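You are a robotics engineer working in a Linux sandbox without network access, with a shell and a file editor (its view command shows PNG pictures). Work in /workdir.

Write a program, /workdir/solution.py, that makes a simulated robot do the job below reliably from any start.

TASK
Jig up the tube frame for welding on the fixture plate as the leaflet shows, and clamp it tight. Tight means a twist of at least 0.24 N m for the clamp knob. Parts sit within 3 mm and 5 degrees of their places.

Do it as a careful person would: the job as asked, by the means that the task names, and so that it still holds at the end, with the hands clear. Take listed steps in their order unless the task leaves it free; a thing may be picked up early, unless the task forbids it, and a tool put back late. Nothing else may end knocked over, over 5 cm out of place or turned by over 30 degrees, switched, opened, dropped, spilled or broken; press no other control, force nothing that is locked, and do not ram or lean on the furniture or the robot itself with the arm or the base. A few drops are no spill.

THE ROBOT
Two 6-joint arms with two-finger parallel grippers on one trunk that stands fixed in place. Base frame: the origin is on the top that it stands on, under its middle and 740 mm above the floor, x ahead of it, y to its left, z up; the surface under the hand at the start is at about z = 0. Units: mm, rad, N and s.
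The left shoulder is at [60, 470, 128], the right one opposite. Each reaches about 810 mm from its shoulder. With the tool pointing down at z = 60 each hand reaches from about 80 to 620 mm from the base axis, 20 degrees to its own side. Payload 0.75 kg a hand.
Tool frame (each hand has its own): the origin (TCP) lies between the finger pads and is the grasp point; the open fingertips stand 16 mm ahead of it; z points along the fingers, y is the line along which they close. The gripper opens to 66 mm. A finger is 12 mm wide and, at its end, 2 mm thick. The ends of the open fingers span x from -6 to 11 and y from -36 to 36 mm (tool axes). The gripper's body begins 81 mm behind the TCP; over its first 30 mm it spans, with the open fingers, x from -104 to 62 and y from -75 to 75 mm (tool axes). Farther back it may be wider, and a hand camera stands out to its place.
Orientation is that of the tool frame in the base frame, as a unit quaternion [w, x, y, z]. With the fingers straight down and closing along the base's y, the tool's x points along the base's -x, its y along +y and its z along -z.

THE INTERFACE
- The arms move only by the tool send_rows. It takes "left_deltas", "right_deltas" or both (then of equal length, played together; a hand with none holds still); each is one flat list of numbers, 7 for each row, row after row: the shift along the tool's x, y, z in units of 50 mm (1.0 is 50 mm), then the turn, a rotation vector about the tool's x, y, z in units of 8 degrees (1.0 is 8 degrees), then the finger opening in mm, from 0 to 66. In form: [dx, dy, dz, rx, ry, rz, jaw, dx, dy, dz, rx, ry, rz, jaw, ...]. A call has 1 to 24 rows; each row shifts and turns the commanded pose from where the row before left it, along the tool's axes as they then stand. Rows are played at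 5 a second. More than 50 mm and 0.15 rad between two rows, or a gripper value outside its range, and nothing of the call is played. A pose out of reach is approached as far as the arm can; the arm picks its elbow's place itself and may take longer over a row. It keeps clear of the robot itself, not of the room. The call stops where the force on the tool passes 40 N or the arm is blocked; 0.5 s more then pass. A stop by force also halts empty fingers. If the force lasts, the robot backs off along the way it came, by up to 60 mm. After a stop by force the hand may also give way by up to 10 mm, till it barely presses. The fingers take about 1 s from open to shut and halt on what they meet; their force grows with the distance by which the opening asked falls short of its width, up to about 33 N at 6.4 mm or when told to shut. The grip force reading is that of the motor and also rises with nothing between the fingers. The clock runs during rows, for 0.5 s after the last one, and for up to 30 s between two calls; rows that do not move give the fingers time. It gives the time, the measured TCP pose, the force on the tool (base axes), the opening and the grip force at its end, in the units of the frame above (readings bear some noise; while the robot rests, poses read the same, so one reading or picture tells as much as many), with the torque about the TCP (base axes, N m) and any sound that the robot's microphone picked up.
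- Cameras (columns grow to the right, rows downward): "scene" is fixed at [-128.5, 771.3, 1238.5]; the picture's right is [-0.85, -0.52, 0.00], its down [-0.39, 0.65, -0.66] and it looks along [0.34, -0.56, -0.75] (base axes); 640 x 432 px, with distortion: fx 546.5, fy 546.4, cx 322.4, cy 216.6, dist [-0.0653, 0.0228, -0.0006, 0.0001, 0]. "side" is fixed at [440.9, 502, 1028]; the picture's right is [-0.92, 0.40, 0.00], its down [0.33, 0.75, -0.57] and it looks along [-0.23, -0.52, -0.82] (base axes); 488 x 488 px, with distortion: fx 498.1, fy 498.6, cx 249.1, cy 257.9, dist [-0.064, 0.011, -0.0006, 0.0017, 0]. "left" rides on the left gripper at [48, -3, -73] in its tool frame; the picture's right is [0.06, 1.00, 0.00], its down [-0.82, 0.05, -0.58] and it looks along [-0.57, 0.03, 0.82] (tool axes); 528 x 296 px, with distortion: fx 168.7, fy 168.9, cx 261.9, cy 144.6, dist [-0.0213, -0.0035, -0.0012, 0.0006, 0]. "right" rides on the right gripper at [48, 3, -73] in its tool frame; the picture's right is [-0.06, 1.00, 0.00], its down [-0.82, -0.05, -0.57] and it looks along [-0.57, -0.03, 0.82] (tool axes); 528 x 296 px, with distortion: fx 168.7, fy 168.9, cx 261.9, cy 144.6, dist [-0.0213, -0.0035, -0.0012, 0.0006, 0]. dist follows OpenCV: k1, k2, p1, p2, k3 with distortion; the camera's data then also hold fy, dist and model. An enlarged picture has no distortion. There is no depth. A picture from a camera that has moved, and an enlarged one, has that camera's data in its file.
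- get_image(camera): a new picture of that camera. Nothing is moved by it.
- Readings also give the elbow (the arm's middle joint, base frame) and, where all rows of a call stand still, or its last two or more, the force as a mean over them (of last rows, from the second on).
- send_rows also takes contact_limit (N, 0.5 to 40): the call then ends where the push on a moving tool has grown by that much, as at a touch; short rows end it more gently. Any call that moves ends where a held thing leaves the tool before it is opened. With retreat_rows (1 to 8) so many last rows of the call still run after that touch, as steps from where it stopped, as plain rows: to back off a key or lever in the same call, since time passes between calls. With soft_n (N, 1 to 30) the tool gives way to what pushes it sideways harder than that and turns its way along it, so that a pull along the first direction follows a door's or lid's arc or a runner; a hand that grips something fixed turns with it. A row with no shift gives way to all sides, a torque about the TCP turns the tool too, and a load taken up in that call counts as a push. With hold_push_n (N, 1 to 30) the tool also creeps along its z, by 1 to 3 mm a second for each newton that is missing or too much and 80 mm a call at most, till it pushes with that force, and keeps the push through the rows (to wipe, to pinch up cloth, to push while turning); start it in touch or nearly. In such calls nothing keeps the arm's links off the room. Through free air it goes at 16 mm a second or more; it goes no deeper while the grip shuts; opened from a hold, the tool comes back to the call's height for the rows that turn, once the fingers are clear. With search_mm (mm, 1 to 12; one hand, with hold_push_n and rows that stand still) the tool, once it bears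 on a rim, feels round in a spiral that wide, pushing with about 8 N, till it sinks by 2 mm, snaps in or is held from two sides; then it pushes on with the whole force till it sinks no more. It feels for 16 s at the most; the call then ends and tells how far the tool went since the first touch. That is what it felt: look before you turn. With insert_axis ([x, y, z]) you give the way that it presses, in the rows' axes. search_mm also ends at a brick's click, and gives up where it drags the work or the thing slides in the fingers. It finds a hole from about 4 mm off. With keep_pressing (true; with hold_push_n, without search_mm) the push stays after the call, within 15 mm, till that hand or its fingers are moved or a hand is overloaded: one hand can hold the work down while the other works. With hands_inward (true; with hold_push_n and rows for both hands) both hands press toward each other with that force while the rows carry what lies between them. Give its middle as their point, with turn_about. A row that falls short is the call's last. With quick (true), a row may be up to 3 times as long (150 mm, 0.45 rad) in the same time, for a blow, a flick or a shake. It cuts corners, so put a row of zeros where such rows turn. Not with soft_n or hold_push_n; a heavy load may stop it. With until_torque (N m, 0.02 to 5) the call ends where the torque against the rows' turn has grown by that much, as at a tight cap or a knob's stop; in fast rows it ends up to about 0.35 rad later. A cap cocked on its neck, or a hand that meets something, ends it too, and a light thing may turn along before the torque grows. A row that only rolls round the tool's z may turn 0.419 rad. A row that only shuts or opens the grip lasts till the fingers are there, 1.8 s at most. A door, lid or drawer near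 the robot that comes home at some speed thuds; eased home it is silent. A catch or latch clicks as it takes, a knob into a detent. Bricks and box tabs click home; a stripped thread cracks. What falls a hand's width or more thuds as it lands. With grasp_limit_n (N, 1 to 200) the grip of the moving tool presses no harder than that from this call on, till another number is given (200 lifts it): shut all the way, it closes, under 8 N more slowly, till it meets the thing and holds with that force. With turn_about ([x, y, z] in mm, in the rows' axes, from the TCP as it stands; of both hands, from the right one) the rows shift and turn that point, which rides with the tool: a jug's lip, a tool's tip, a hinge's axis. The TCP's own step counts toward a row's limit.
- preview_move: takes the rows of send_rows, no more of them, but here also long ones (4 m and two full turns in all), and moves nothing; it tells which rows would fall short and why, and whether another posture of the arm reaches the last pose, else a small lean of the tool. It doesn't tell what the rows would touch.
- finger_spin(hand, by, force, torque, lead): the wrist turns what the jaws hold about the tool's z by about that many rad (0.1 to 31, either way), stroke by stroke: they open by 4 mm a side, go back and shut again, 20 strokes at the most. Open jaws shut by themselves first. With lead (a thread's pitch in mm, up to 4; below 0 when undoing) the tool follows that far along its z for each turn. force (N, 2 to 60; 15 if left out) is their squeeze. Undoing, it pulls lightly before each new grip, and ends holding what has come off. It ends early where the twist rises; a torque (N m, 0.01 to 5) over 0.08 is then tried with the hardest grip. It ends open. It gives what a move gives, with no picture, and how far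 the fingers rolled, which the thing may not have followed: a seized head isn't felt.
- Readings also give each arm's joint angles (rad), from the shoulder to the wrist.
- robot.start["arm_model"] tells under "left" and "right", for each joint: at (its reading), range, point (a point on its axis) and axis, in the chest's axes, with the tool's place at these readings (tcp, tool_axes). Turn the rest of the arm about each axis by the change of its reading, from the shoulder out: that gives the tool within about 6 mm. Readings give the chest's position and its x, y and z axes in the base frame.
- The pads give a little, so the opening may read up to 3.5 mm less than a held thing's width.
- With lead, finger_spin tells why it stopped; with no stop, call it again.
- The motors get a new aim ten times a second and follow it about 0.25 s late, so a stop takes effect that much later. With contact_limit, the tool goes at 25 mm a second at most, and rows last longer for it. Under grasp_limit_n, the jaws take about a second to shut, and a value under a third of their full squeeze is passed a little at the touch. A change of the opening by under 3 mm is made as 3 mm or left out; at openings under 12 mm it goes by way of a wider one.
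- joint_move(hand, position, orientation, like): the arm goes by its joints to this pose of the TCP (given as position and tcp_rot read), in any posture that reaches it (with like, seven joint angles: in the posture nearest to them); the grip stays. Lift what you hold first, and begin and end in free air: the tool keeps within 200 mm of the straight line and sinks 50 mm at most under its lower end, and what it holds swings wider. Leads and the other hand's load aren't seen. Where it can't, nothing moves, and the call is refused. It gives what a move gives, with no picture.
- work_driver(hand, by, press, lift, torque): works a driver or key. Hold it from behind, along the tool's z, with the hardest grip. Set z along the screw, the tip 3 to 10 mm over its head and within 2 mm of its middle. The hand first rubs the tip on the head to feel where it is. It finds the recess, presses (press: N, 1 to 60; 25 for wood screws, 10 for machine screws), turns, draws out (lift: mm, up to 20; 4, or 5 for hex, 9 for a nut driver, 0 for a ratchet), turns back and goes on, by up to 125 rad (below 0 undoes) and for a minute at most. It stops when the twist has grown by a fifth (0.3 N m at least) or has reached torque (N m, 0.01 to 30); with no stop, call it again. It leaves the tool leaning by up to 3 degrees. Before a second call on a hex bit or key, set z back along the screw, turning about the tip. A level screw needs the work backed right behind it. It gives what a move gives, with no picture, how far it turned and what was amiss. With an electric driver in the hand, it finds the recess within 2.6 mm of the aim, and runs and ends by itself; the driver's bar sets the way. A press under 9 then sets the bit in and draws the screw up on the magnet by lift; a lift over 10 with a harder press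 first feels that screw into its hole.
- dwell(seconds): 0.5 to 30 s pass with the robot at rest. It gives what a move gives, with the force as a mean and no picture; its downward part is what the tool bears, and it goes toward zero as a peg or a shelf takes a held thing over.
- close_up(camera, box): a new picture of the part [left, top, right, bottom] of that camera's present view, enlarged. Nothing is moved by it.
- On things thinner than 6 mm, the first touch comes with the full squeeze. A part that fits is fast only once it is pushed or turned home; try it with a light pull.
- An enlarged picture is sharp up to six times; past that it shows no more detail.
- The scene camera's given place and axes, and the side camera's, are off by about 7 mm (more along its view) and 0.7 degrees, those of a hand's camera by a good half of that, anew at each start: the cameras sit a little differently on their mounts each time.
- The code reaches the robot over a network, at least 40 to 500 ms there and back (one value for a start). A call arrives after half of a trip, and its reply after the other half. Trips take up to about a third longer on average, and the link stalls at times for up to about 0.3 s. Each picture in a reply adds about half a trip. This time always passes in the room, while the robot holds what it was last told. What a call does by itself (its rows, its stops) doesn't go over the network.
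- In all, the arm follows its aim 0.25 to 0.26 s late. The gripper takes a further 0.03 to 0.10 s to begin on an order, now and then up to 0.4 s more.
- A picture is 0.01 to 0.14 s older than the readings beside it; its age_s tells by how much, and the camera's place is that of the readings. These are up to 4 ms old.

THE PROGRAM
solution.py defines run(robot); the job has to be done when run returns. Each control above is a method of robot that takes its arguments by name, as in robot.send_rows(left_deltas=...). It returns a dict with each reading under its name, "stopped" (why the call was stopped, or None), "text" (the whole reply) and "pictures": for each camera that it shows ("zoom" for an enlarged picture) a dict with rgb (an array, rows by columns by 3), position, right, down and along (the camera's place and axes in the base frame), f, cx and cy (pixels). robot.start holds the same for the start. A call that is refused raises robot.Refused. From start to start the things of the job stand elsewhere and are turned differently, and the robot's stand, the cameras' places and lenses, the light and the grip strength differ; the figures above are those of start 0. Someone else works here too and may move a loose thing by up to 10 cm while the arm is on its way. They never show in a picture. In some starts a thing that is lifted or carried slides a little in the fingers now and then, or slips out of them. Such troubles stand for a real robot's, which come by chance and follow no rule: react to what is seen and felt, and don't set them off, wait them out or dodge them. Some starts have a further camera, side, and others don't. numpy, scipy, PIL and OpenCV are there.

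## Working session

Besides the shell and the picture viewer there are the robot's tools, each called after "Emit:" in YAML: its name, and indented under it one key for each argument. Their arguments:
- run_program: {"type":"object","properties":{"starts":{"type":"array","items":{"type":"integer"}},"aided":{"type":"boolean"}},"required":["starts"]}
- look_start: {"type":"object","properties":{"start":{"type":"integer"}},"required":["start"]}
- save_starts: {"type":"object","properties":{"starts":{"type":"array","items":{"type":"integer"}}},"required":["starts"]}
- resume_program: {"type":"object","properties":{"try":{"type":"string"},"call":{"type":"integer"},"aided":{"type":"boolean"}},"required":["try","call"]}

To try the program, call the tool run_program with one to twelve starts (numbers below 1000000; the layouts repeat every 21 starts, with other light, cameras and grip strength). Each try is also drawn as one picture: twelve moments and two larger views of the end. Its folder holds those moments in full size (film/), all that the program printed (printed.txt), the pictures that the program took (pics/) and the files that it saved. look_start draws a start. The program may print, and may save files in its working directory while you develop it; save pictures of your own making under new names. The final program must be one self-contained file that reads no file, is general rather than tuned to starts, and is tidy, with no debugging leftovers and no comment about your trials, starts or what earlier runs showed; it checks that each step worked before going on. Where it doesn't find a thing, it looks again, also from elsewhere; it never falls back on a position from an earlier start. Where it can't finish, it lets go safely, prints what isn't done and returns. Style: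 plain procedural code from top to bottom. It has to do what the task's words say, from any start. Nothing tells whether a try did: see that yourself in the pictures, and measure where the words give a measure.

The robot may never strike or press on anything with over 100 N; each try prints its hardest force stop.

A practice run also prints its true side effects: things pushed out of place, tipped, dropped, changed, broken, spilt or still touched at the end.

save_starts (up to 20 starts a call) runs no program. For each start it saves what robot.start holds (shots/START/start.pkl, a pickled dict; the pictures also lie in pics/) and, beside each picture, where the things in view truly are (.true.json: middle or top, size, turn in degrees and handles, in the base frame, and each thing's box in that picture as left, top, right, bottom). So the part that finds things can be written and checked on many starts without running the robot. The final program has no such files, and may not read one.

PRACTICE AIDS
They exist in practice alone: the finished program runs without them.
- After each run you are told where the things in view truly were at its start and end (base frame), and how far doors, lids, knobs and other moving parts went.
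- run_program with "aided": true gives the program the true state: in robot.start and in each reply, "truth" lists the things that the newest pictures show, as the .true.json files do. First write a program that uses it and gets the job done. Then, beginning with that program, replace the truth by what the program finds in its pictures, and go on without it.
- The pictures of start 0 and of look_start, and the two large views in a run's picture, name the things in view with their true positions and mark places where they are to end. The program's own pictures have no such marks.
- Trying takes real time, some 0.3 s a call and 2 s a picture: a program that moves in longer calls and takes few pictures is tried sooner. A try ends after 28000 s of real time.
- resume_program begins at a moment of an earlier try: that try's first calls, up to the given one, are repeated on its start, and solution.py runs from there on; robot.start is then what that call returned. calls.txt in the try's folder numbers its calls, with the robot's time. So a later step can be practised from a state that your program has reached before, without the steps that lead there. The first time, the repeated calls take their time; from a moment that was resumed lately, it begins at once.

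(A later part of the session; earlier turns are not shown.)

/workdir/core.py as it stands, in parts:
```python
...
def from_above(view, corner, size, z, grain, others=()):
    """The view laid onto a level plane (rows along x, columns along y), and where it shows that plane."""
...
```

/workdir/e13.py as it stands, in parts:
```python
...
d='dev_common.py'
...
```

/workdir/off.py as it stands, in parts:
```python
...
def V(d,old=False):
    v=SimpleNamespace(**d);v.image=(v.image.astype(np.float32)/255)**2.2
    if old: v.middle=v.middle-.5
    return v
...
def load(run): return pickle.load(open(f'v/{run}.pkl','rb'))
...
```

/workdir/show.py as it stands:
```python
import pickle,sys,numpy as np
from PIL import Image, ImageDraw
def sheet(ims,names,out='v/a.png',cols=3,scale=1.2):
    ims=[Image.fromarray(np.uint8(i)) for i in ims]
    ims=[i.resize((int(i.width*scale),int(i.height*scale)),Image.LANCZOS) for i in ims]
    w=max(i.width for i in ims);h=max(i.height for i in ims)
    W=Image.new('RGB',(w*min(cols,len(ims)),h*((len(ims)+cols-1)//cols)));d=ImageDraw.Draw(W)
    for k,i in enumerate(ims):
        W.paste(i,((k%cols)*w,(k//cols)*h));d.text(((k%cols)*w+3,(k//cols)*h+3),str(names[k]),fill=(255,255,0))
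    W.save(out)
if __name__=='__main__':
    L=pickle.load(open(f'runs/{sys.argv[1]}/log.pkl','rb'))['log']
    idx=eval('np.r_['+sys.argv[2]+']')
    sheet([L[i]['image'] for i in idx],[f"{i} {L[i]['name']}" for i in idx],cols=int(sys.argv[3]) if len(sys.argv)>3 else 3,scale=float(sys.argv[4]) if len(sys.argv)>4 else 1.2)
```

View /workdir/v/a.png

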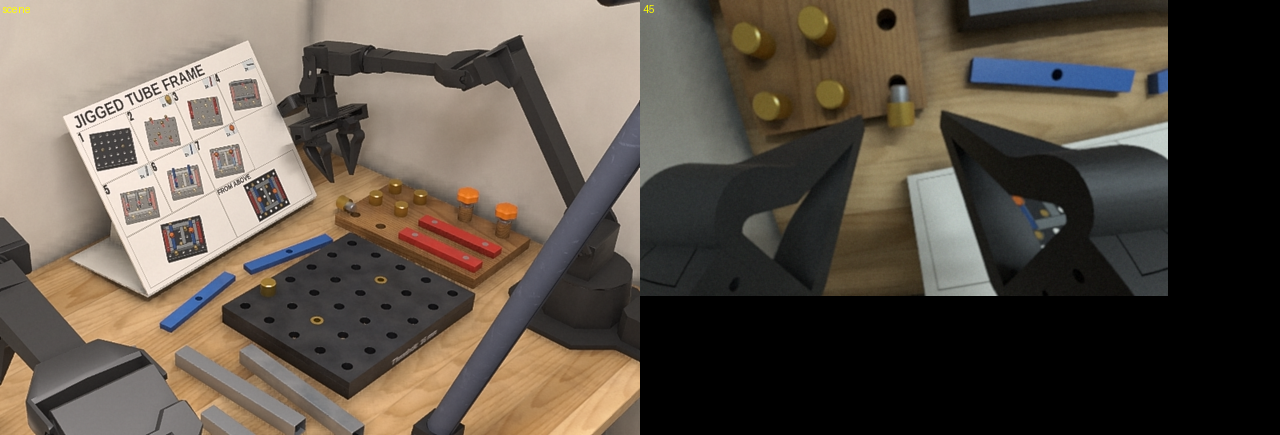

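```bash
cd /workdir && ls shots | tr '\n' ' '; python3 - <<'E'
import json,glob
f=sorted(glob.glob('shots/*/pics/*scene*.true.json')+glob.glob('shots/*/*scene*.true.json'))[0];T=json.load(open(f));T=T['things'] if isinstance(T,dict) else T
print(f,{t['name'] for t in T})
E
cat > an72.py <<'E'
from off import *
ims=[];names=[]
S=pickle.load(open('v/surveys.pkl','rb'))
for run,L,loose,plate,wall in S[0:33:2][:16]:
    v=V(min(L,key=lambda d:np.hypot(d['pose'][0,3]-425,d['pose'][1,3]+170)))
    top,seen=from_above(v,np.array([420.,-520]),np.array([360,640]),0,2)
    im=np.uint8(np.clip(top,0,1)**(1/2.2)*255*(0.4+.6*seen[...,None]))
    for x in (500,600,700): im[(x-420)//2,::4]=(255,0,0)
    for y in (-400,-200,0): im[::4,(y+520)//2]=(255,0,0)
    ims.append(im[::-1,::-1]);names.append(run)
sheet(ims,names,cols=4,scale=1.1)
E
python3 an72.py
```

```text
0 1 10 11 12 13 14 15 16 17 18 19 2 3 4 5 6 7 8 9 shots/0/pics/000_scene.true.json {'fence bar', 'clamp strap', 'round stop', 'clamp knob', 'short tube', 'long tube'}
```

View /workdir/v/a.png

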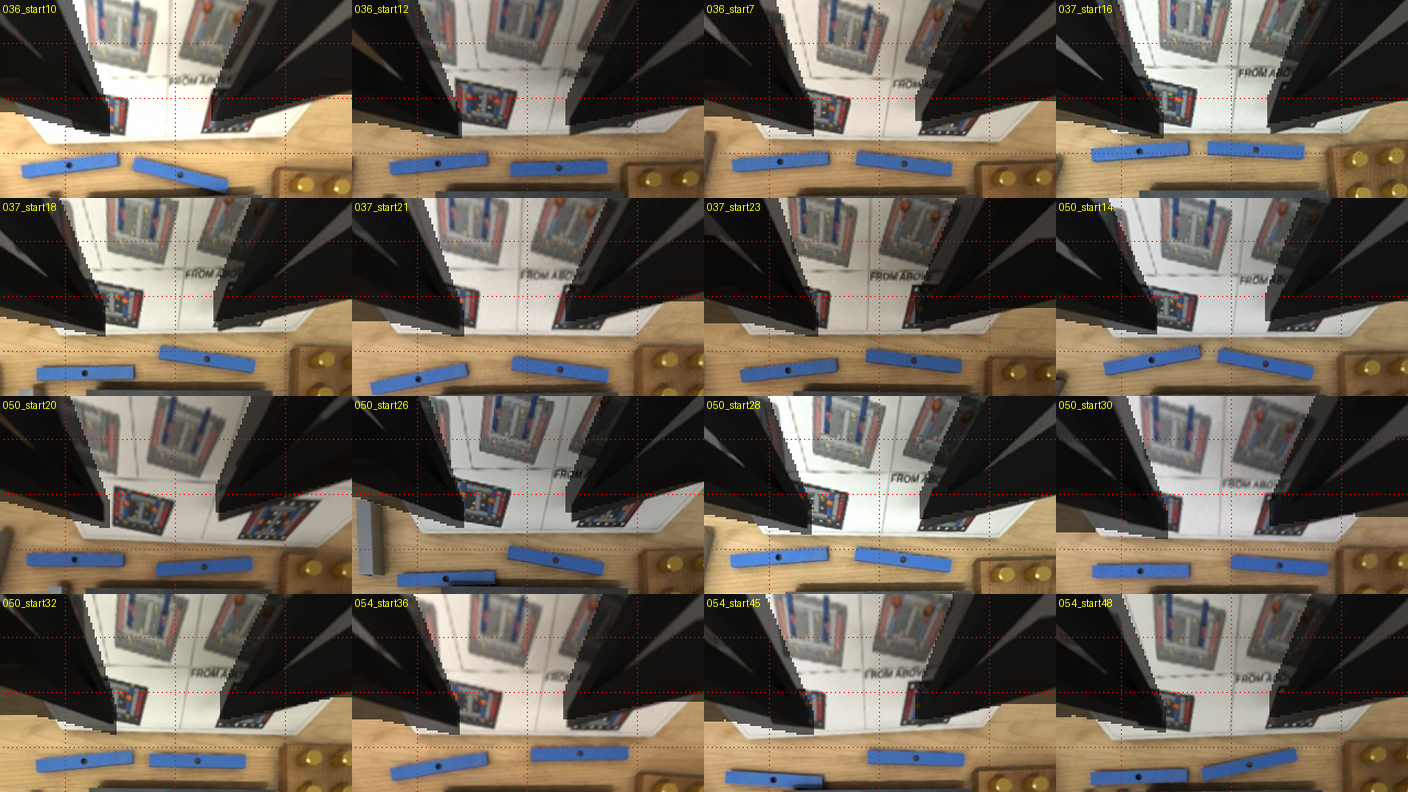

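```bash
cd /workdir && ls && wc -l src/*.py && diff -r src src_057 && echo same
```

```text
an1.py
an10.py
an11.py
an12.py
an13.py
an14.py
an15.py
an16.py
an2.py
an20.py
an21.py
an21b.py
an22.py
an23.py
an24.py
an25.py
an26.py
an27.py
an28.py
an29.py
an3.py
an30.py
an31.py
an32.py
an33.py
an34.py
an35.py
an36.py
an37.py
an38.py
an39.py
an4.py
an40.py
an41.py
an42.py
an43.py
an44.py
an45.py
an46.py
an47.py
an48.py
an49.py
an5.py
an50.py
an51.py
an52.py
an53.py
an54.py
an55.py
an56.py
an57.py
an58.py
an59.py
an6.py
an60.py
an61.py
an62.py
an63.py
an64.py
an65.py
an66.py
an67.py
an68.py
an69.py
an7.py
an70.py
an71.py
an72.py
an8.py
an9.py
build.sh
cache007.py
cnt.py
core.py
dev_common.py
e1.py
e10.py
e11.py
e12.py
e13.py
e14.py
e15.py
e16.py
e17.py
e18.py
e19.py
e2.py
e20.py
e21.py
e22.py
e23.py
e24.py
e25.py
e26.py
e27.py
e28.py
e29.py
e3.py
e30.py
e31.py
e32.py
e33.py
e34.py
e35.py
e36.py
e37.py
e38.py
e39.py
e4.py
e40.py
e5.py
e6.py
e7.py
e8.py
e9.py
ed.py
exp10.py
exp11.py
exp12.py
exp13.py
exp14.py
exp15.py
exp16.py
exp2.py
exp3.py
exp4.py
exp5.py
exp6.py
exp7.py
exp8.py
exp9.py
exp_head.py
final.py
final_057.py
head.txt
lib0.py
mkset.py
off.py
pics
rep.sh
resume.txt
runs
shots
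show.py
solution.py
src
src_020
src_025
src_037
src_040
src_049
src_053
src_057
start0
stitch.py
t.py
t0.py
t2.py
t3.py
t4.py
t5.py
t6.py
t7.py
t8.py
tile.py
v
vis0.py
  302 src/a_base.py
  235 src/b_vision.py
   62 src/c_parts.py
  126 src/d_calib.py
  168 src/e_spot.py
  639 src/f_hand.py
  165 src/f_lost.py
  253 src/g_job.py
 1950 total
same
```

```bash
cd /workdir && cat src/f_hand.py
```

```text
# ---------------------------------------------------------------- keeping clear

PAD = np.array([3.5, 0.0, 8.0])


def hand_points(gap):
    """Points on the outside of the gripper, in the tool's frame."""
    levels = [(-2 - 20 * share, 11 + 14 * share, 2 + 22 * share, 16 - 61 * share) for share in np.linspace(0, 1, 9)]
    finger = np.array([(x, gap / 2 + y, z) for back, front, thick, z in levels + [(-25, 29, 26, -62)]
                       for x in np.linspace(back, front, 4) for y in (0, thick)])
    body = np.array([(37, 30, -81), (-37, 30, -81), (20, 75, -81), (-20, 75, -81), (28, 52, -81), (-28, 52, -81),
                     (62, 12, -81), (55, 12, -62), (-70, 22, -95), (-104, 22, -95), (-104, 22, -150)])
    half = np.r_[finger, body]
    return np.r_[half, half * [1, -1, 1]]


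def part_points(kind):
    """Points on the outside of a part, in its own frame."""
    length, width, _ = SIZES[kind]
    return np.array(list(itertools.product(np.linspace(-length, length, int(length / 6) + 1), (-width, 0, width),
                                           (0, -HEIGHTS[kind]))))


def room_among(things, points):
    """How far these points of the base frame stay from some things."""
    least = np.inf
    for other in things:
        local = carry(inverse(other.pose), points)
        least = min(least, *[(solid[:, :3] @ local.T + solid[:, 3:]).max(0).min() for solid in other.solids])
    return least


def clearance(job, points, skip=None):
    """How far these points stay from the bench, the wall and all known things."""
    return min(points[:, 2].min() + 5, from_wall(job.right, points).min() - 6,
               room_among(without(job.loose + job.placed + job.fixed, skip), points))


def span(kind, grasp):
    """How wide a part is between the fingers."""
    if kind == "knob" and carry(grasp, PAD)[2] < -SHOULDERS[kind]:
        return SHAFT
    if abs(grasp[2, 1]) > 0.7:
        return (HEIGHTS if kind == "stop" else SHOULDERS)[kind]
    return 2 * SIZES[kind][1]


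def room_for_fingers(job, width, tool, skip=None):
    """The room that the hand has round a part of this width, and the opening that gives it."""
    return max((min(clearance(job, np.concatenate([carry(shift(z=lift) @ tool, hand_points(width + spare))
                                                   for lift in (0, 8)]), skip), spare / 2 - 1.5, 4), width + spare)
               for spare in (20, 14, 10, 7))


def held_pose(arm):
    return where(arm) @ arm.grip


def travel(job, arm, goal, jaw=None):
    """Go to a pose by a way that is high enough for the hand and what it holds."""
    start = where(arm)
    points = hand_points(max(arm.gap, jaw or 0))
    if arm.held:
        points = np.r_[points, carry(arm.grip, part_points(arm.held.kind))]
    for height in np.arange(min(start[2, 3], goal[2, 3]), max(200, start[2, 3] + 1), 10):
        first, last = [shift(z=max(0, height - end[2, 3])) @ end for end in (start, goal)]
        swept = np.concatenate([carry(step, points) for step in steps_to(first, last, 15)])
        if clearance(job, swept[from_wall(job.right, swept) > 50]) > 32:
            break
    corners = [first] * int(first[2, 3] > start[2, 3] + 3)
    corners += [step for step in steps_to(first, last, 25)[:-1] if angles_for(arm, step) is None]
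    corners += [last] * int(last[2, 3] > goal[2, 3] + 3)
    move(arm, *[within_reach(arm, corner) for corner in corners], goal, jaw=jaw, rest=2)


def go_home(job, *arms):
    for arm in arms or (job.right, job.left):
        if np.linalg.norm(miss(HOME[arm.name], where(arm))[:3]) > 30:
            travel(job, arm, HOME[arm.name])


def take_turn(job, arm):
    """Send the other arm home, so that this one has the bench to itself."""
    go_home(job, job.left if arm is job.right else job.right)


# ---------------------------------------------------------------- looking for parts

def survey(job, arm, point, yaw):
    """A view of the strip of the bench through a point, or None where the arm cannot take it."""
    for pitch, height in itertools.product((10, 0, -10, -20), (270, 210)):
        goal = vantage(arm, (*point, 0), yaw, pitch, height)
        if goal is not None:
            take_turn(job, arm)
            travel(job, arm, goal, OPEN)
            return look(arm)
    return None


def find_wall(arm):
    for x in (430, 370, 490):
        move(arm, hand_pose((x, -450, 210), 0, 10), rest=2)
        wall = spot_wall(look(arm))
        if wall is not None:
            return wall
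    raise Trouble("the wall on the right was not found")


def strips_from(point):
    return sorted(STRIPS, key=lambda strip: np.hypot(*(strip[1] - point[:2])))


def find(job, kind, near):
    """The laid out part of this kind that is nearest to a point, or None. Where some are missing, the bench is searched."""
    wanted = sum(step.kind == kind for step in STEPS) - sum(part.kind == kind for part in job.placed)
    for name, point, yaw in [(None, None, None)] + strips_from(near):
        view = name and survey(job, getattr(job, name), point, yaw)
        if view:
            note(job, view, np.array(point), 330)
        parts = [part for part in job.loose if part.kind == kind]
        if len(parts) >= wanted:
            break
    return min(parts, key=lambda part: np.linalg.norm(part.pose[:2, 3] - near[:2]) - 1000 * min(part.score, 0.8), default=None)


def outline(kind, place):
    return carry(place, part_points(kind))


def level_moves(along, across, yaws=(0,), step=1.0):
    return [shift(x, y) @ turn(z=yaw) for x in np.arange(-along, along + 0.1, step)
            for y in np.arange(-across, across + 0.1, step) for yaw in yaws]


def socket(kind, place):
    """What hides the pin or the shaft of a part that stands in a hole."""
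    return thing("socket", place @ shift(z=-SHOULDERS[kind] - 1.5))


def close_views(arm, kind, place, wide):
    points = outline(kind, place)
    distances = np.linalg.norm(points - wide.pose[:3, 3], axis=1)
    if kind in ROUND:
        return [look_at(arm, points, 12)]
    return [look_at(arm, points[distances < distances.min() + 45], 12), wide]


def examine(job, arm, part):
    """Look at a part from where the hand is and measure its pose. Gives whether it was there; one whose edges do not
    fit lies otherwise than thought, and counts as gone astray."""
    kind, start, wide = part.kind, part.pose, look(arm)
    if part is job.astray:
        others = standing_over(job, part)
        moves = [inverse(start) @ level @ start for level in level_moves(4, 4, step=0.5)]
        spread = np.array([2, 2, 2, 0.5, 0.5, 0.5])
    else:
        found = spot(wide, kind, start[:3, 3], 25, job.placed + [job.plate], start[2, 3])
        if not found:
            job.loose = without(job.loose, part)
            note(job, wide, start[:3, 3], 160)
            return False
        others, start = without(job.loose, part) + job.placed + [job.plate, socket(kind, start)], found[0].pose
        moves = level_moves(*{"stop": (6, 6, [0], 0.4), "knob": (9, 9, range(0, 60, 6), 0.6)}.get(kind, (24, 6, range(-2, 3))))
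        spread = np.array([3, 3, 0.3, 0.01, 0.01, 0.01 if kind == "stop" else 3])
    views = close_views(arm, kind, start, wide)
    fit = fit_pose(views, kind, search_shift(views, kind, start, moves, others), spread, others)
    DEBUG("examine", kind, fit, views)
    if fit.share < (0.24 if kind == "knob" else 0.35 if part is job.astray else 0.53):
        job.astray = part
        return False
    part.pose, part.score = fit.pose, 1.0
    return True


def standing_over(job, part):
    """The things that may hide some of a part, whatever it lies on."""
    top = (part.pose @ middle_of(part.kind))[2, 3] + SHOULDERS[part.kind] / 2
    return [other for other in without(job.loose + job.placed, part) if other.pose[2, 3] > top + 5]


# ---------------------------------------------------------------- picking up

SHOULDERS = {"stop": 20, "fence": 13, "long tube": 25, "short tube": 25, "strap": 10, "knob": 27}
HEIGHTS = {"stop": 34, "fence": 27, "long tube": 25, "short tube": 25, "strap": 10, "knob": 68}

# How far under a part's top the middle of the pads goes, and the grips to try: place along the part and pitch.
DEPTHS = {"stop": 9.5, "fence": 3, "long tube": 7, "short tube": 7.5, "strap": 0.5, "knob": 7}
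GRIPS = {"stop": [(0, 0), (0, 12), (0, 20)], "knob": [(0, pitch) for pitch in (-35, -42, -48, -25, -15, -7, 18, 26, 35, 44)],
         "fence": [(10, 0), (0, 0), (16, 0), (-10, 0), (-16, 0), (10, 20), (0, -20)],
         "long tube": [(0, 0), (10, 0), (-10, 0), (0, 20), (0, -20), (22, 0), (-22, 0), (22, 15), (-22, -15),
                       (34, 0), (-34, 0), (34, 20), (-34, -20), (46, 20), (-46, -20)],
         "short tube": [(18, 0), (8, 10), (0, 0), (-15, 0), (0, -20), (28, 0), (18, 20), (-28, 0), (-18, -20)],
         "strap": [(0, 0), (15, 0), (-15, 0), (0, 20), (0, -20), (35, 0), (-35, 0), (30, 20), (-30, -20)]}
# Further grips for a part that has gone astray, and how much higher a tube may be taken where there is little room.
LEANS = [(0, pitch) for pitch in (-30, 30, -48, 42, 90, -90, 135, -135, 65, -65, 112, -112)]
SHALLOW = 6
# A bar swings down in the fingers when its half length times the grip's distance from its middle is more than this.
SWINGS = 5500
# How thick a knob's shaft is, how far under the head it is taken, and with which pitches.
SHAFT, DOWN_THE_SHAFT, ON_THE_SHAFT = 9.7, 40, (90, -90, 110, -110, 75, -75, 130, -130, 148, -148, 163, -163)


def grasp_of(kind, offset, pitch, yaw=0, rise=0):
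    """The tool's pose in the part's frame."""
    cos, sin = np.cos(np.radians(pitch)), np.sin(np.radians(pitch))
    lower = np.sign(cos) * (PAD[2] * (abs(cos) - 1) + 7 * abs(sin))
    return turn(z=yaw) @ hand_pose((-offset, 0, lower + rise - DEPTHS[kind]), 0, pitch) @ shift(*-PAD)


def toppled(part):
    """The quarter turns about its length, in degrees, by which a bar has rolled off its foot."""
    return 0 if part.kind in ROUND else round(np.arctan2(-part.pose[2, 1], part.pose[2, 2]) / (np.pi / 2)) % 4 * 90


def face_of(kind, rolled):
    """The frame that takes the place of a bar's top when it has rolled by so many degrees."""
    if not rolled:
        return np.eye(4)
    return middle_of(kind) @ turn(x=rolled) @ shift(z=SIZES[kind][1] - 3 if rolled % 180 else SHOULDERS[kind] / 2)


def comfortable(arm, goal, spare=SPARE, headroom=40):
    return -goal[2, 2] > 0.5 and abs(facing(goal)) < 150 and all(
        angles_for(arm, shift(z=lift) @ goal, spare) is not None for lift in (0, headroom))


def grasps_for(job, part):
    """The ways to take a part, the best first, each with the tool's turn about the part's z."""
    kind, grips = part.kind, GRIPS[part.kind]
    if kind not in ROUND:
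        turns = sorted((0, 180), key=lambda yaw: abs(wrap(heading(part.pose) + yaw - 30)))
    elif abs(part.pose[2, 2]) > 0.98:
        turns = [yaw - heading(part.pose) for yaw in (90, 120, 60, -90, -60, -120, -105, -135, 30, 45, 0, -30, 145, -145, 21, 14)]
    else:
        turns = np.degrees(np.arctan2(part.pose[2, 1], part.pose[2, 0])) + np.array([0, 180])
    if toppled(part):
        grips = [(-20, 0), (20, 0), (-20, 20), (20, -20), (-26, 0), (26, 0), (-26, 20), (26, -20), (-26, -18), (26, 18)]
    elif part is job.astray or not upright(part.pose):
        grips = grips + LEANS + [(share * SIZES[kind][0], 0) for share in (0.65, -0.65, 0.85, -0.85) if kind not in ROUND]
    grips = [(*grip, rise) for rise in ((0, SHALLOW) if kind in TUBES else (0,)) for grip in grips]
    if kind == "knob" and not upright(part.pose):
        grips += [(0, pitch, -DOWN_THE_SHAFT) for pitch in ON_THE_SHAFT]
    asides = (0, 18, -18, 36, -36, 54, -54, 72, -72, 90) if kind in ROUND and abs(part.pose[2, 2]) <= 0.98 else (0,)
    for aside, (offset, pitch, rise), yaw in itertools.product(asides, grips, turns):
        yield face_of(kind, toppled(part)) @ grasp_of(kind, offset, pitch, yaw + aside, rise), yaw + aside
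    if kind == "stop" and abs(part.pose[2, 2]) < 0.5:
        for rise, aside, yaw, side in itertools.product((2, 7), asides, turns, (90, -90)):
            by_its_ends = shift(z=-HEIGHTS[kind] / 2) @ turn(z=yaw + aside) @ turn(y=90) @ hand_pose((0, 0, rise), side)
            yield by_its_ends @ shift(*-PAD), yaw + aside


def plan_grasp(job, arm, part, goal, like=None):
    """Choose how to hold a part so that it can be both taken and set down at the goal; where a pose of the tool is
    given, with the tool turned much like that. Gives the grasp, the opening and the goal, turned to suit; or None.
    To get a part that has gone astray back onto the bench, the fingers may wedge it a little off its neighbours."""
    spare, headroom = SPARE if like is None else SPARE / 3, 68 if part.kind == "knob" else 40
    margin = 0.5 if like is not None else 2 if part is job.astray else 5
    best, best_room = None, -3 if part is job.astray and (goal[2, 3] < PLATE_TOP + 5 or not upright(goal)) else 0.2
    for grasp, yaw in grasps_for(job, part):
        tool = part.pose @ grasp
        if like is not None and np.trace((inverse(like) @ tool)[:3, :3]) < 1 + 2 * np.cos(np.radians(25)):
            continue
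        tried = any(np.abs((tool - failed)[:3] * [60, 60, 60, 1]).max() < 9 for failed in job.failed)
        if tried or not comfortable(arm, tool, spare):
            continue
        width = span(part.kind, grasp)
        room, opening = room_for_fingers(job, width, tool, part)
        if abs(carry(grasp, PAD)[0]) * SIZES[part.kind][0] > SWINGS:
            room = min(room, -2)
        ends = [goal @ turn(z=end - yaw) for end in range(0, 360, 30 if part.kind in ROUND and upright(goal) else 180)]
        for end in sorted(ends, key=lambda end: abs(facing(end @ grasp) - 0.9 * facing(tool))):
            if room > best_room + 0.3:
                least = min(room, 3 + room_for_fingers(job, width, end @ grasp, part)[0])
                if least > max(best_room + 0.3, min(room, 3) - 0.01) and comfortable(arm, end @ grasp, spare, headroom):
                    if not (clear_of_body(arm, tool, margin) and clear_of_body(arm, end @ grasp, margin)):
                        break
                    best, best_room = (grasp, opening, end), least
        if best_room >= 4:
            break
    return best


def viewpoint(job, arm, kind, place, grasp):
    """A pose above a grasp from which the camera sees the whole part."""
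    tool = place @ grasp
    level = shift(*place[:3, 3]) @ turn(z=facing(tool))
    for higher in range(0, 41, 10):
        goal = shift(z=50 + 0.25 * SIZES[kind][0] + higher) @ tool
        camera = carry(inverse(level) @ goal, arm.mount[:3, 3])
        first_seen = camera[0] + camera[2] * np.tan(np.radians(3) - np.arcsin(-level[:3, 0] @ goal[:3, 2]))
        backs = [shift(*level[:3, 0] * share * min(0, -SIZES[kind][0] - 5 - first_seen)) @ goal for share in (1, 0.5, 0)]
        goal = next((back for back in backs if angles_for(arm, back) is not None), goal)
        if room_among(job.placed, carry(goal, hand_points(44))) > 12:
< truncated lines 296-348 >
... raise Trouble("there is no room to take the " + part.kind)
        job.trying = tool = part.pose @ plan[0]
        travel(job, arm, viewpoint(job, arm, part.kind, part.pose, plan[0]), max(plan[1], 44))
        if not examine(job, arm, part):
            raise Trouble("the %s is not where it was" % part.kind)
        plan = plan_grasp(job, arm, part, goal, like=tool)
        if plan:
            break
        plan = plan_grasp(job, arm, part, goal)
    else:
        raise Trouble("the %s could not be measured" % part.kind)
    grasp, opening, end = plan
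    job.astray, job.trying = part, part.pose @ grasp
    move(arm, shift(z=DEPTHS[part.kind] + 24) @ part.pose @ grasp, jaw=opening, rest=0)
    reach_down(arm, part.pose @ grasp, DEPTHS[part.kind] + 16)
    view = shut_on(arm, part, grasp)
    others, on_the_bench = without(job.loose, part), upright(part.pose) and part.pose[2, 3] < PLATE_TOP + 3
    if part.kind not in ROUND and on_the_bench and len(job.failed) < 2 and has_moved(view, part.kind, held_pose(arm), others):
        raise Trouble("the %s has been moved" % part.kind)
    job.loose, arm.held = others, part
    fit_grip(arm, view, lifted=False)
    move(arm, shift(z=LIFTS[part.kind]) @ where(arm), pace=6, rest=0)
    job.trying, job.failed = None, []
    if part.kind in ROUND:
        return end
    arm.grip = arm.grip @ inverse(end) @ goal
    return goal


LIFTS = {"stop": 20, "fence": 20, "long tube": 12, "short tube": 12, "strap": 12, "knob": 50}


def fit_grip(arm, view, lifted=True):
    """Measure how the held part lies in the fingers, also where it has slid since it was lifted."""
    kind, start = arm.held.kind, held_pose(arm)
    others = [socket(kind, start)] * int(not lifted and upright(start))
    if kind == "knob":
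        start = search_shift([view], kind, start, [turn(z=spin) for spin in range(-30, 30, 2)], others)
    pads = inverse(start) @ where(arm) @ shift(*PAD)
    spread = np.array([0.4 if kind == "long tube" else 1.2, 1, 0.5, 0.2, 0.3, 0.3])
    reaches = (2.5, 1.5, 1, 0.7, 0.6)
    fit = fit_pose([view], kind, start, spread, others, reaches, about=pads)
    if lifted:
        asides = level_moves(0, 3, np.arange(-2, 2.1, 0.5), 0.5)
        slides = [shift(x, 0, z) @ turn(y=pitch) for x in np.arange(-6, 6.1, 1.5) for z in np.arange(-4.5, 12.1, 1.5)
                  for pitch in np.arange(-18, 18.1, 2 if kind == "stop" else 1)]
        aside, slid = [fit_pose([view], kind, search_shift([view], kind, start, pads @ np.array(moves) @ inverse(pads), ()),
                                spread * freer, (), reaches[1:], start, pads)
                       for moves, freer in ((asides, 1), (slides, np.array([4, 1, 8, 1, 20, 1])))]
        DEBUG("slid?", kind, "%.2f %.2f %.2f" % (fit.share, aside.share, slid.share))
        fit = aside if aside.share > fit.share + 0.03 else fit
        fit = slid if slid.share > np.clip(0.7, fit.share + 0.12, fit.share + 0.3) else fit
    DEBUG("grip", kind, fit, [view], d6(inverse(pads) @ inverse(start) @ fit.pose @ pads))
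    if lifted and fit.share < 0.4:
        raise Trouble("the %s cannot be measured in the fingers" % kind)
    arm.grip = inverse(where(arm)) @ fit.pose


# ---------------------------------------------------------------- passing from hand to hand

def meeting_places(job, grasps):
    """Poses in the air between the arms in which each can hold a part with its grasp, and draw back from it."""
    left, right = [-grasps[name][:3, 2] for name in ("left", "right")]
    up, across = [way / np.linalg.norm(way) for way in (left + right, left - right)]
    level = pose(np.array([np.cross(across, up), across, up]), 0)
    places = [shift(300, 0, 170) @ turn(z=yaw) @ turn(y=lean) @ level for yaw in (0, 20, -20, 40, -40) for lean in (0, 15, -15)]
    return (place for place in places if all(comfortable(getattr(job, name), place @ grasp @ shift(z=back))
                                             for name, grasp in grasps.items() for back in (0, -70)))


def hand_over(job, giver, taker, grasps):
    """Pass the held part to the other hand, which takes it with the first of these grasps that it can."""
    part = giver.held
    place, grasp = next(((place, grasp) for grasp in grasps
                         for place in meeting_places(job, {giver.name: inverse(giver.grip), taker.name: grasp})), (None, None))
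    if place is None:
        raise Trouble("the hands cannot meet")
    travel(job, giver, place @ inverse(giver.grip))
    part.pose = held_pose(giver)
    move(taker, part.pose @ grasp @ shift(z=-70), jaw=span(part.kind, grasp) + 24, rest=2)
    move(taker, part.pose @ grasp @ shift(z=-25), pace=12, rest=2)
    move(taker, part.pose @ grasp, pace=8, rest=2, learn=False)
    shut_on(taker, part, grasp)
    giver.held, taker.held = None, part
    play(giver, [giver.aim], jaw=giver.gap + 24)
    move(giver, where(giver) @ shift(z=-70), pace=12, rest=0)
    move(giver, HOME[giver.name])
    fit_grip(taker, look_at(taker, outline(part.kind, held_pose(taker)), 10))


def set_upright(job, part):
    """Take a toppled bar and pass it to the left hand and back, each time by a face that is nearer to its top."""
    go_home(job)
    face, lean = (face_of(part.kind, 90), 20) if toppled(part) == 180 else (np.eye(4), 40)
    pick_up(job, job.right, part, shift(z=30) @ part.pose)
    job.right.grip = job.right.grip @ turn(z=180 * (carry(inverse(job.right.grip), PAD)[0] > 0))
    hand_over(job, job.right, job.left, [face @ grasp_of(part.kind, *grip) for grip in ((-28, lean, 0), (28, -lean, 180))])
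    hand_over(job, job.left, job.right, [grasp_of(part.kind, *grip) for grip in ((-20, 26, 180), (20, -26, 0))])
    job.right.grip = job.right.grip @ turn(z=180 * (job.right.grip[0, 0] > 0))


# ---------------------------------------------------------------- setting down

def trim_to_plate(job, arm, part):
    """Correct what is left of the arm's error by the holes that the camera sees from here."""
    view = look(arm, (80, 0, 448, 206))
    others = job.placed + job.loose + [part]
    fit = fit_pose([view], "plate", job.plate.pose, np.array([1, 1, 0.7, 0.15, 0.15, 0.2]), others, (2, 1.5, 1, 0.7, 0.5))
    DEBUG("trim", "plate", fit, [view], d6(inverse(job.plate.pose) @ fit.pose))
    if fit.count > 25 and fit.share > 0.6:
        arm.trim = job.plate.pose @ inverse(fit.pose) @ arm.trim


def off_seat(arm, goal):
    """How far the ends of the held part's underside are from their places, in the goal's frame."""
    kind = arm.held.kind
    ends = np.array([(side * SIZES[kind][0] * (kind not in ROUND), 0, -HEIGHTS[kind]) for side in (-1, 1)])
    return carry(inverse(goal) @ held_pose(arm), ends) - ends


def bring(arm, goal, **options):
    """Bring the held part to a pose. Gives how far it stays above that."""
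    move(arm, goal @ inverse(arm.grip), rest=2, **options)
    DEBUG("bring", arm.held.kind, off_seat(arm, goal).ravel(), arm.push)
    return miss(where(arm), goal @ inverse(arm.grip))[2]


def wiggle(arm, goal):
    """Stir the held part under a light push. Gives how far it then stays above a pose."""
    middle = arm.aim
    pivot = shift(*held_pose(arm)[:3, 3])
    twist = 0 if arm.held.kind in ROUND else 0.6
    play(arm, [shift(radius * np.cos(k * np.pi / 3), radius * np.sin(k * np.pi / 3))
               @ pivot @ turn(z=twist * np.sin(k * np.pi / 2)) @ inverse(pivot) @ middle
               for radius in (2, 3.5) for k in range(6)] + [middle] * 2)
    DEBUG("wiggle", arm.held.kind, off_seat(arm, goal).ravel(), arm.push)
    return miss(where(arm), goal @ inverse(arm.grip))[2]


def way_in(job, step, goal):
    """The poses through which a part goes to its seat, from the last one in free air on."""
    end = shift(SIZES[step.kind][0], 0, -HEIGHTS[step.kind])
    poses = [goal @ shift(x, y, z) @ end @ turn(z=skew) @ turn(y=tilt) @ inverse(end) for x, y, z, tilt, skew in step.way]
    if step.kind == "knob":
        poses[:2] = [shift(*miss(strap_at(job, goal).pose, goal)[:2]) @ above for above in poses[:2]]
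    return poses


def strap_at(job, place):
    return min((part for part in job.placed if part.kind == "strap"), key=lambda part: np.linalg.norm(miss(part.pose, place)[:2]))


def line_up(job, arm, step, goal):
    """Hold a part over its place and measure it there against the plate, and a knob's strap as well."""
    bring(arm, shift(z=10) @ way_in(job, step, goal)[0], pace=15)
    trim_to_plate(job, arm, thing(step.kind, held_pose(arm)))
    view = look_at(arm, outline(step.kind, held_pose(arm)), 10)
    fit_grip(arm, view)
    if step.kind == "knob":
        strap, knob = strap_at(job, goal), [thing("knob", held_pose(arm))]
        starts = [strap.pose, search_shift([view], "strap", strap.pose, level_moves(10, 10, range(-4, 5), 0.7), knob)]
        fit = max((fit_pose([view], "strap", start, np.array([2, 2, 0.1, 0.01, 0.01, 1]), knob) for start in starts), key=merit)
        DEBUG("strap", "knob", fit, [view], d6(inverse(strap.pose) @ fit.pose))
        if fit.share < 0.45 or abs(wrap(heading(fit.pose) - heading(job.plate.pose), 180)) > 3.5:
            raise Trouble("the strap has shifted under the knob")
        strap.pose = fit.pose


def goes_in(arm, hover, *stages):
    """Lead the held part through the stages of its way in. Gives whether it got to the last."""
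    kind = arm.held.kind
    for again in range(3):
        if again:
            bring(arm, shift(z=12) @ hover, pace=15, learn=False)
        bring(arm, hover, pace=5)
        if np.abs(off_seat(arm, hover)[:, :2] * [0.5 if kind in TUBES else 1, 1]).max() < 1.1:
            break
    for stage, room in zip(stages, [2.5] * (len(stages) - 1) + [PUSH + 2]):
        if bring(arm, stage, pace=4, learn=False) >= room:
            short = sink_to(arm, stage @ inverse(arm.grip), 8) if kind == "knob" else wiggle(arm, stage)
            DEBUG("urged", kind, float(short), arm.push)
            if short >= room + 1.5 * (kind in TUBES):
                return False
    return True


def seat(job, arm, step, goal):
    """Carry the held part to its place on the plate and push it home."""
    travel(job, arm, within_reach(arm, shift(z=28) @ way_in(job, step, goal)[0] @ inverse(arm.grip)))
    for aside in ((0, 0), (0, 0), (0, 0), (0, 1), (0, -1), (1, 0), (-1, 0), (0, 0)):
        line_up(job, arm, step, goal)
        try:
            if goes_in(arm, *[shift(*aside) @ stage for stage in way_in(job, step, goal)]):
                return
        except Trouble:
            if not arm.held:
                raise
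        lift_off(arm)
    raise Trouble("the %s does not go into its place" % step.kind)


def lift_off(arm):
    """Draw the hand up out of whatever has stopped it."""
    try:
        move(arm, within_reach(arm, shift(z=HEIGHTS[arm.held.kind] if arm.held else 35) @ where(arm)), pace=10, learn=False)
    finally:
        anchor(arm)


def let_go(job, arm):
    """Take the push off, open the fingers and draw them up."""
    kind, arm.held = arm.held.kind, None
    start, width = where(arm), span(kind, inverse(arm.grip))
    play(arm, steps_to(arm.aim, command_for(arm, arm.angles, 0), 40))
    play(arm, [arm.aim], jaw=min(room_for_fingers(job, width, start)[1], width + 14))
    move(arm, shift(z=DEPTHS[kind] + 16) @ start, pace=8, rest=0)


def measure(job, arm, kind, place):
    """Fit a part that is expected at this place on the plate."""
    view = look_at(arm, outline(kind, place), 12)
    others = [other for other in job.placed if np.linalg.norm(miss(other.pose, place)[:3]) > 10] + [socket(kind, place)]
    if kind == "knob":
        moves = [shift(z=z) @ level for level in level_moves(2, 2, range(0, 60, 6)) for z in (-2, -1, 0)]
    else:
        moves = level_moves(15 if kind == "strap" else 6, 6, (-2, -1, 0, 1, 2))
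    spread = np.array([2, 2, 0.2 if kind in TUBES else 2, 1, 1, 0.01 if kind == "stop" else 3])
    fit = fit_pose([view], kind, search_shift([view], kind, place, moves, others), spread, others)
    DEBUG("measure", kind, fit, [view], d6(inverse(place) @ fit.pose), carry(inverse(job.plate.pose), fit.pose[:3, 3]))
    return fit


def in_place(kind, place, goal):
    """Whether a measured pose is that of a part in its seat."""
    off = np.abs(carry(inverse(goal), place[:3, 3]))
    level = place[2, 2] > np.cos(np.radians(6)) and abs(place[2, 0]) * SIZES[kind][0] < 3.5
    square = kind in ROUND or abs(wrap(heading(place) - heading(goal), 180)) < 3.5
    return level and square and (off < ([4.5, 2.3, 4.5] if kind in TUBES else 3)).all()


def sits(job, arm, part, goal, grasp):
    """Look from above a grasp whether a part lies in its place, and keep its measured pose."""
    arm.trim = np.eye(4)
    travel(job, arm, viewpoint(job, arm, part.kind, goal, grasp), max(arm.jaw, 44))
    trim_to_plate(job, arm, thing(part.kind, goal))
    fit = measure(job, arm, part.kind, goal)
    part.pose = shift(*fit.pose[:2, 3], goal[2, 3]) @ turn(z=heading(fit.pose))
    return fit.share > (0.5 if part.kind == "knob" else 0.65) and in_place(part.kind, fit.pose, goal)


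# ---------------------------------------------------------------- tightening

KNOB_SEATED = 61.7
TIGHT = 0.42
STROKE = 2.75


def roll(arm, by, step, **options):
    """Turn the wrist alone, by so many rad in steps. Gives whether a rising twist ended it."""
    count = int(np.ceil(abs(by) / step))
    aims = [arm.aim @ turn(z=np.degrees(by * (k + 1) / count)) for k in range(count)]
    return bool(play(arm, aims + aims[-1:] * 3, **options)["stopped"])


def tighten(job, arm, knob):
    """Screw a knob down stroke by stroke, until its collar is on the strap and it takes the full twist."""
    x, y = knob.pose[:2, 3] - arm.points[0][:2]
    tool = hand_pose(knob.pose[:3, 3] + [0, 0, 1.5], np.degrees(np.arctan2(y, x)))
    travel(job, arm, shift(z=30) @ tool, 50)
    reach_down(arm, tool, 18)
    try:
        for _ in range(14):
            roll(arm, -STROKE - arm.angles[5], 0.41)
            knob.pose = shift(*measure(job, arm, "knob", knob.pose).pose[:3, 3])
            play(arm, [shift(z=np.clip(1.5 - miss(where(arm), knob.pose)[2], -3, 3)) @ arm.aim] * 2)
            play(arm, [arm.aim], jaw=0)
            firm = knob.pose[2, 3] < PLATE_TOP + KNOB_SEATED + 2.5
            if roll(arm, 2 * STROKE - 1, 0.1 if firm else 0.4, until_torque=0.15):
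                while arm.twist < TIGHT and arm.angles[5] < STROKE:
                    roll(arm, 0.06 if arm.twist > 0.15 else 0.15, 0.15)
                    DEBUG("twist", "knob", float(arm.angles[5]), "%.2f" % arm.twist, arm.gap)
            tight = arm.twist >= TIGHT
            play(arm, [arm.aim], jaw=50)
            if tight and firm:
                knob.tight = True
                return
        raise Trouble("the knob does not get tight")
    finally:
        play(arm, [arm.aim], jaw=50)
        play(arm, [shift(z=lift) @ arm.aim for lift in (15, 30, 45)])
        roll(arm, -arm.angles[5] or 0.01, 0.41)
        anchor(arm)
```

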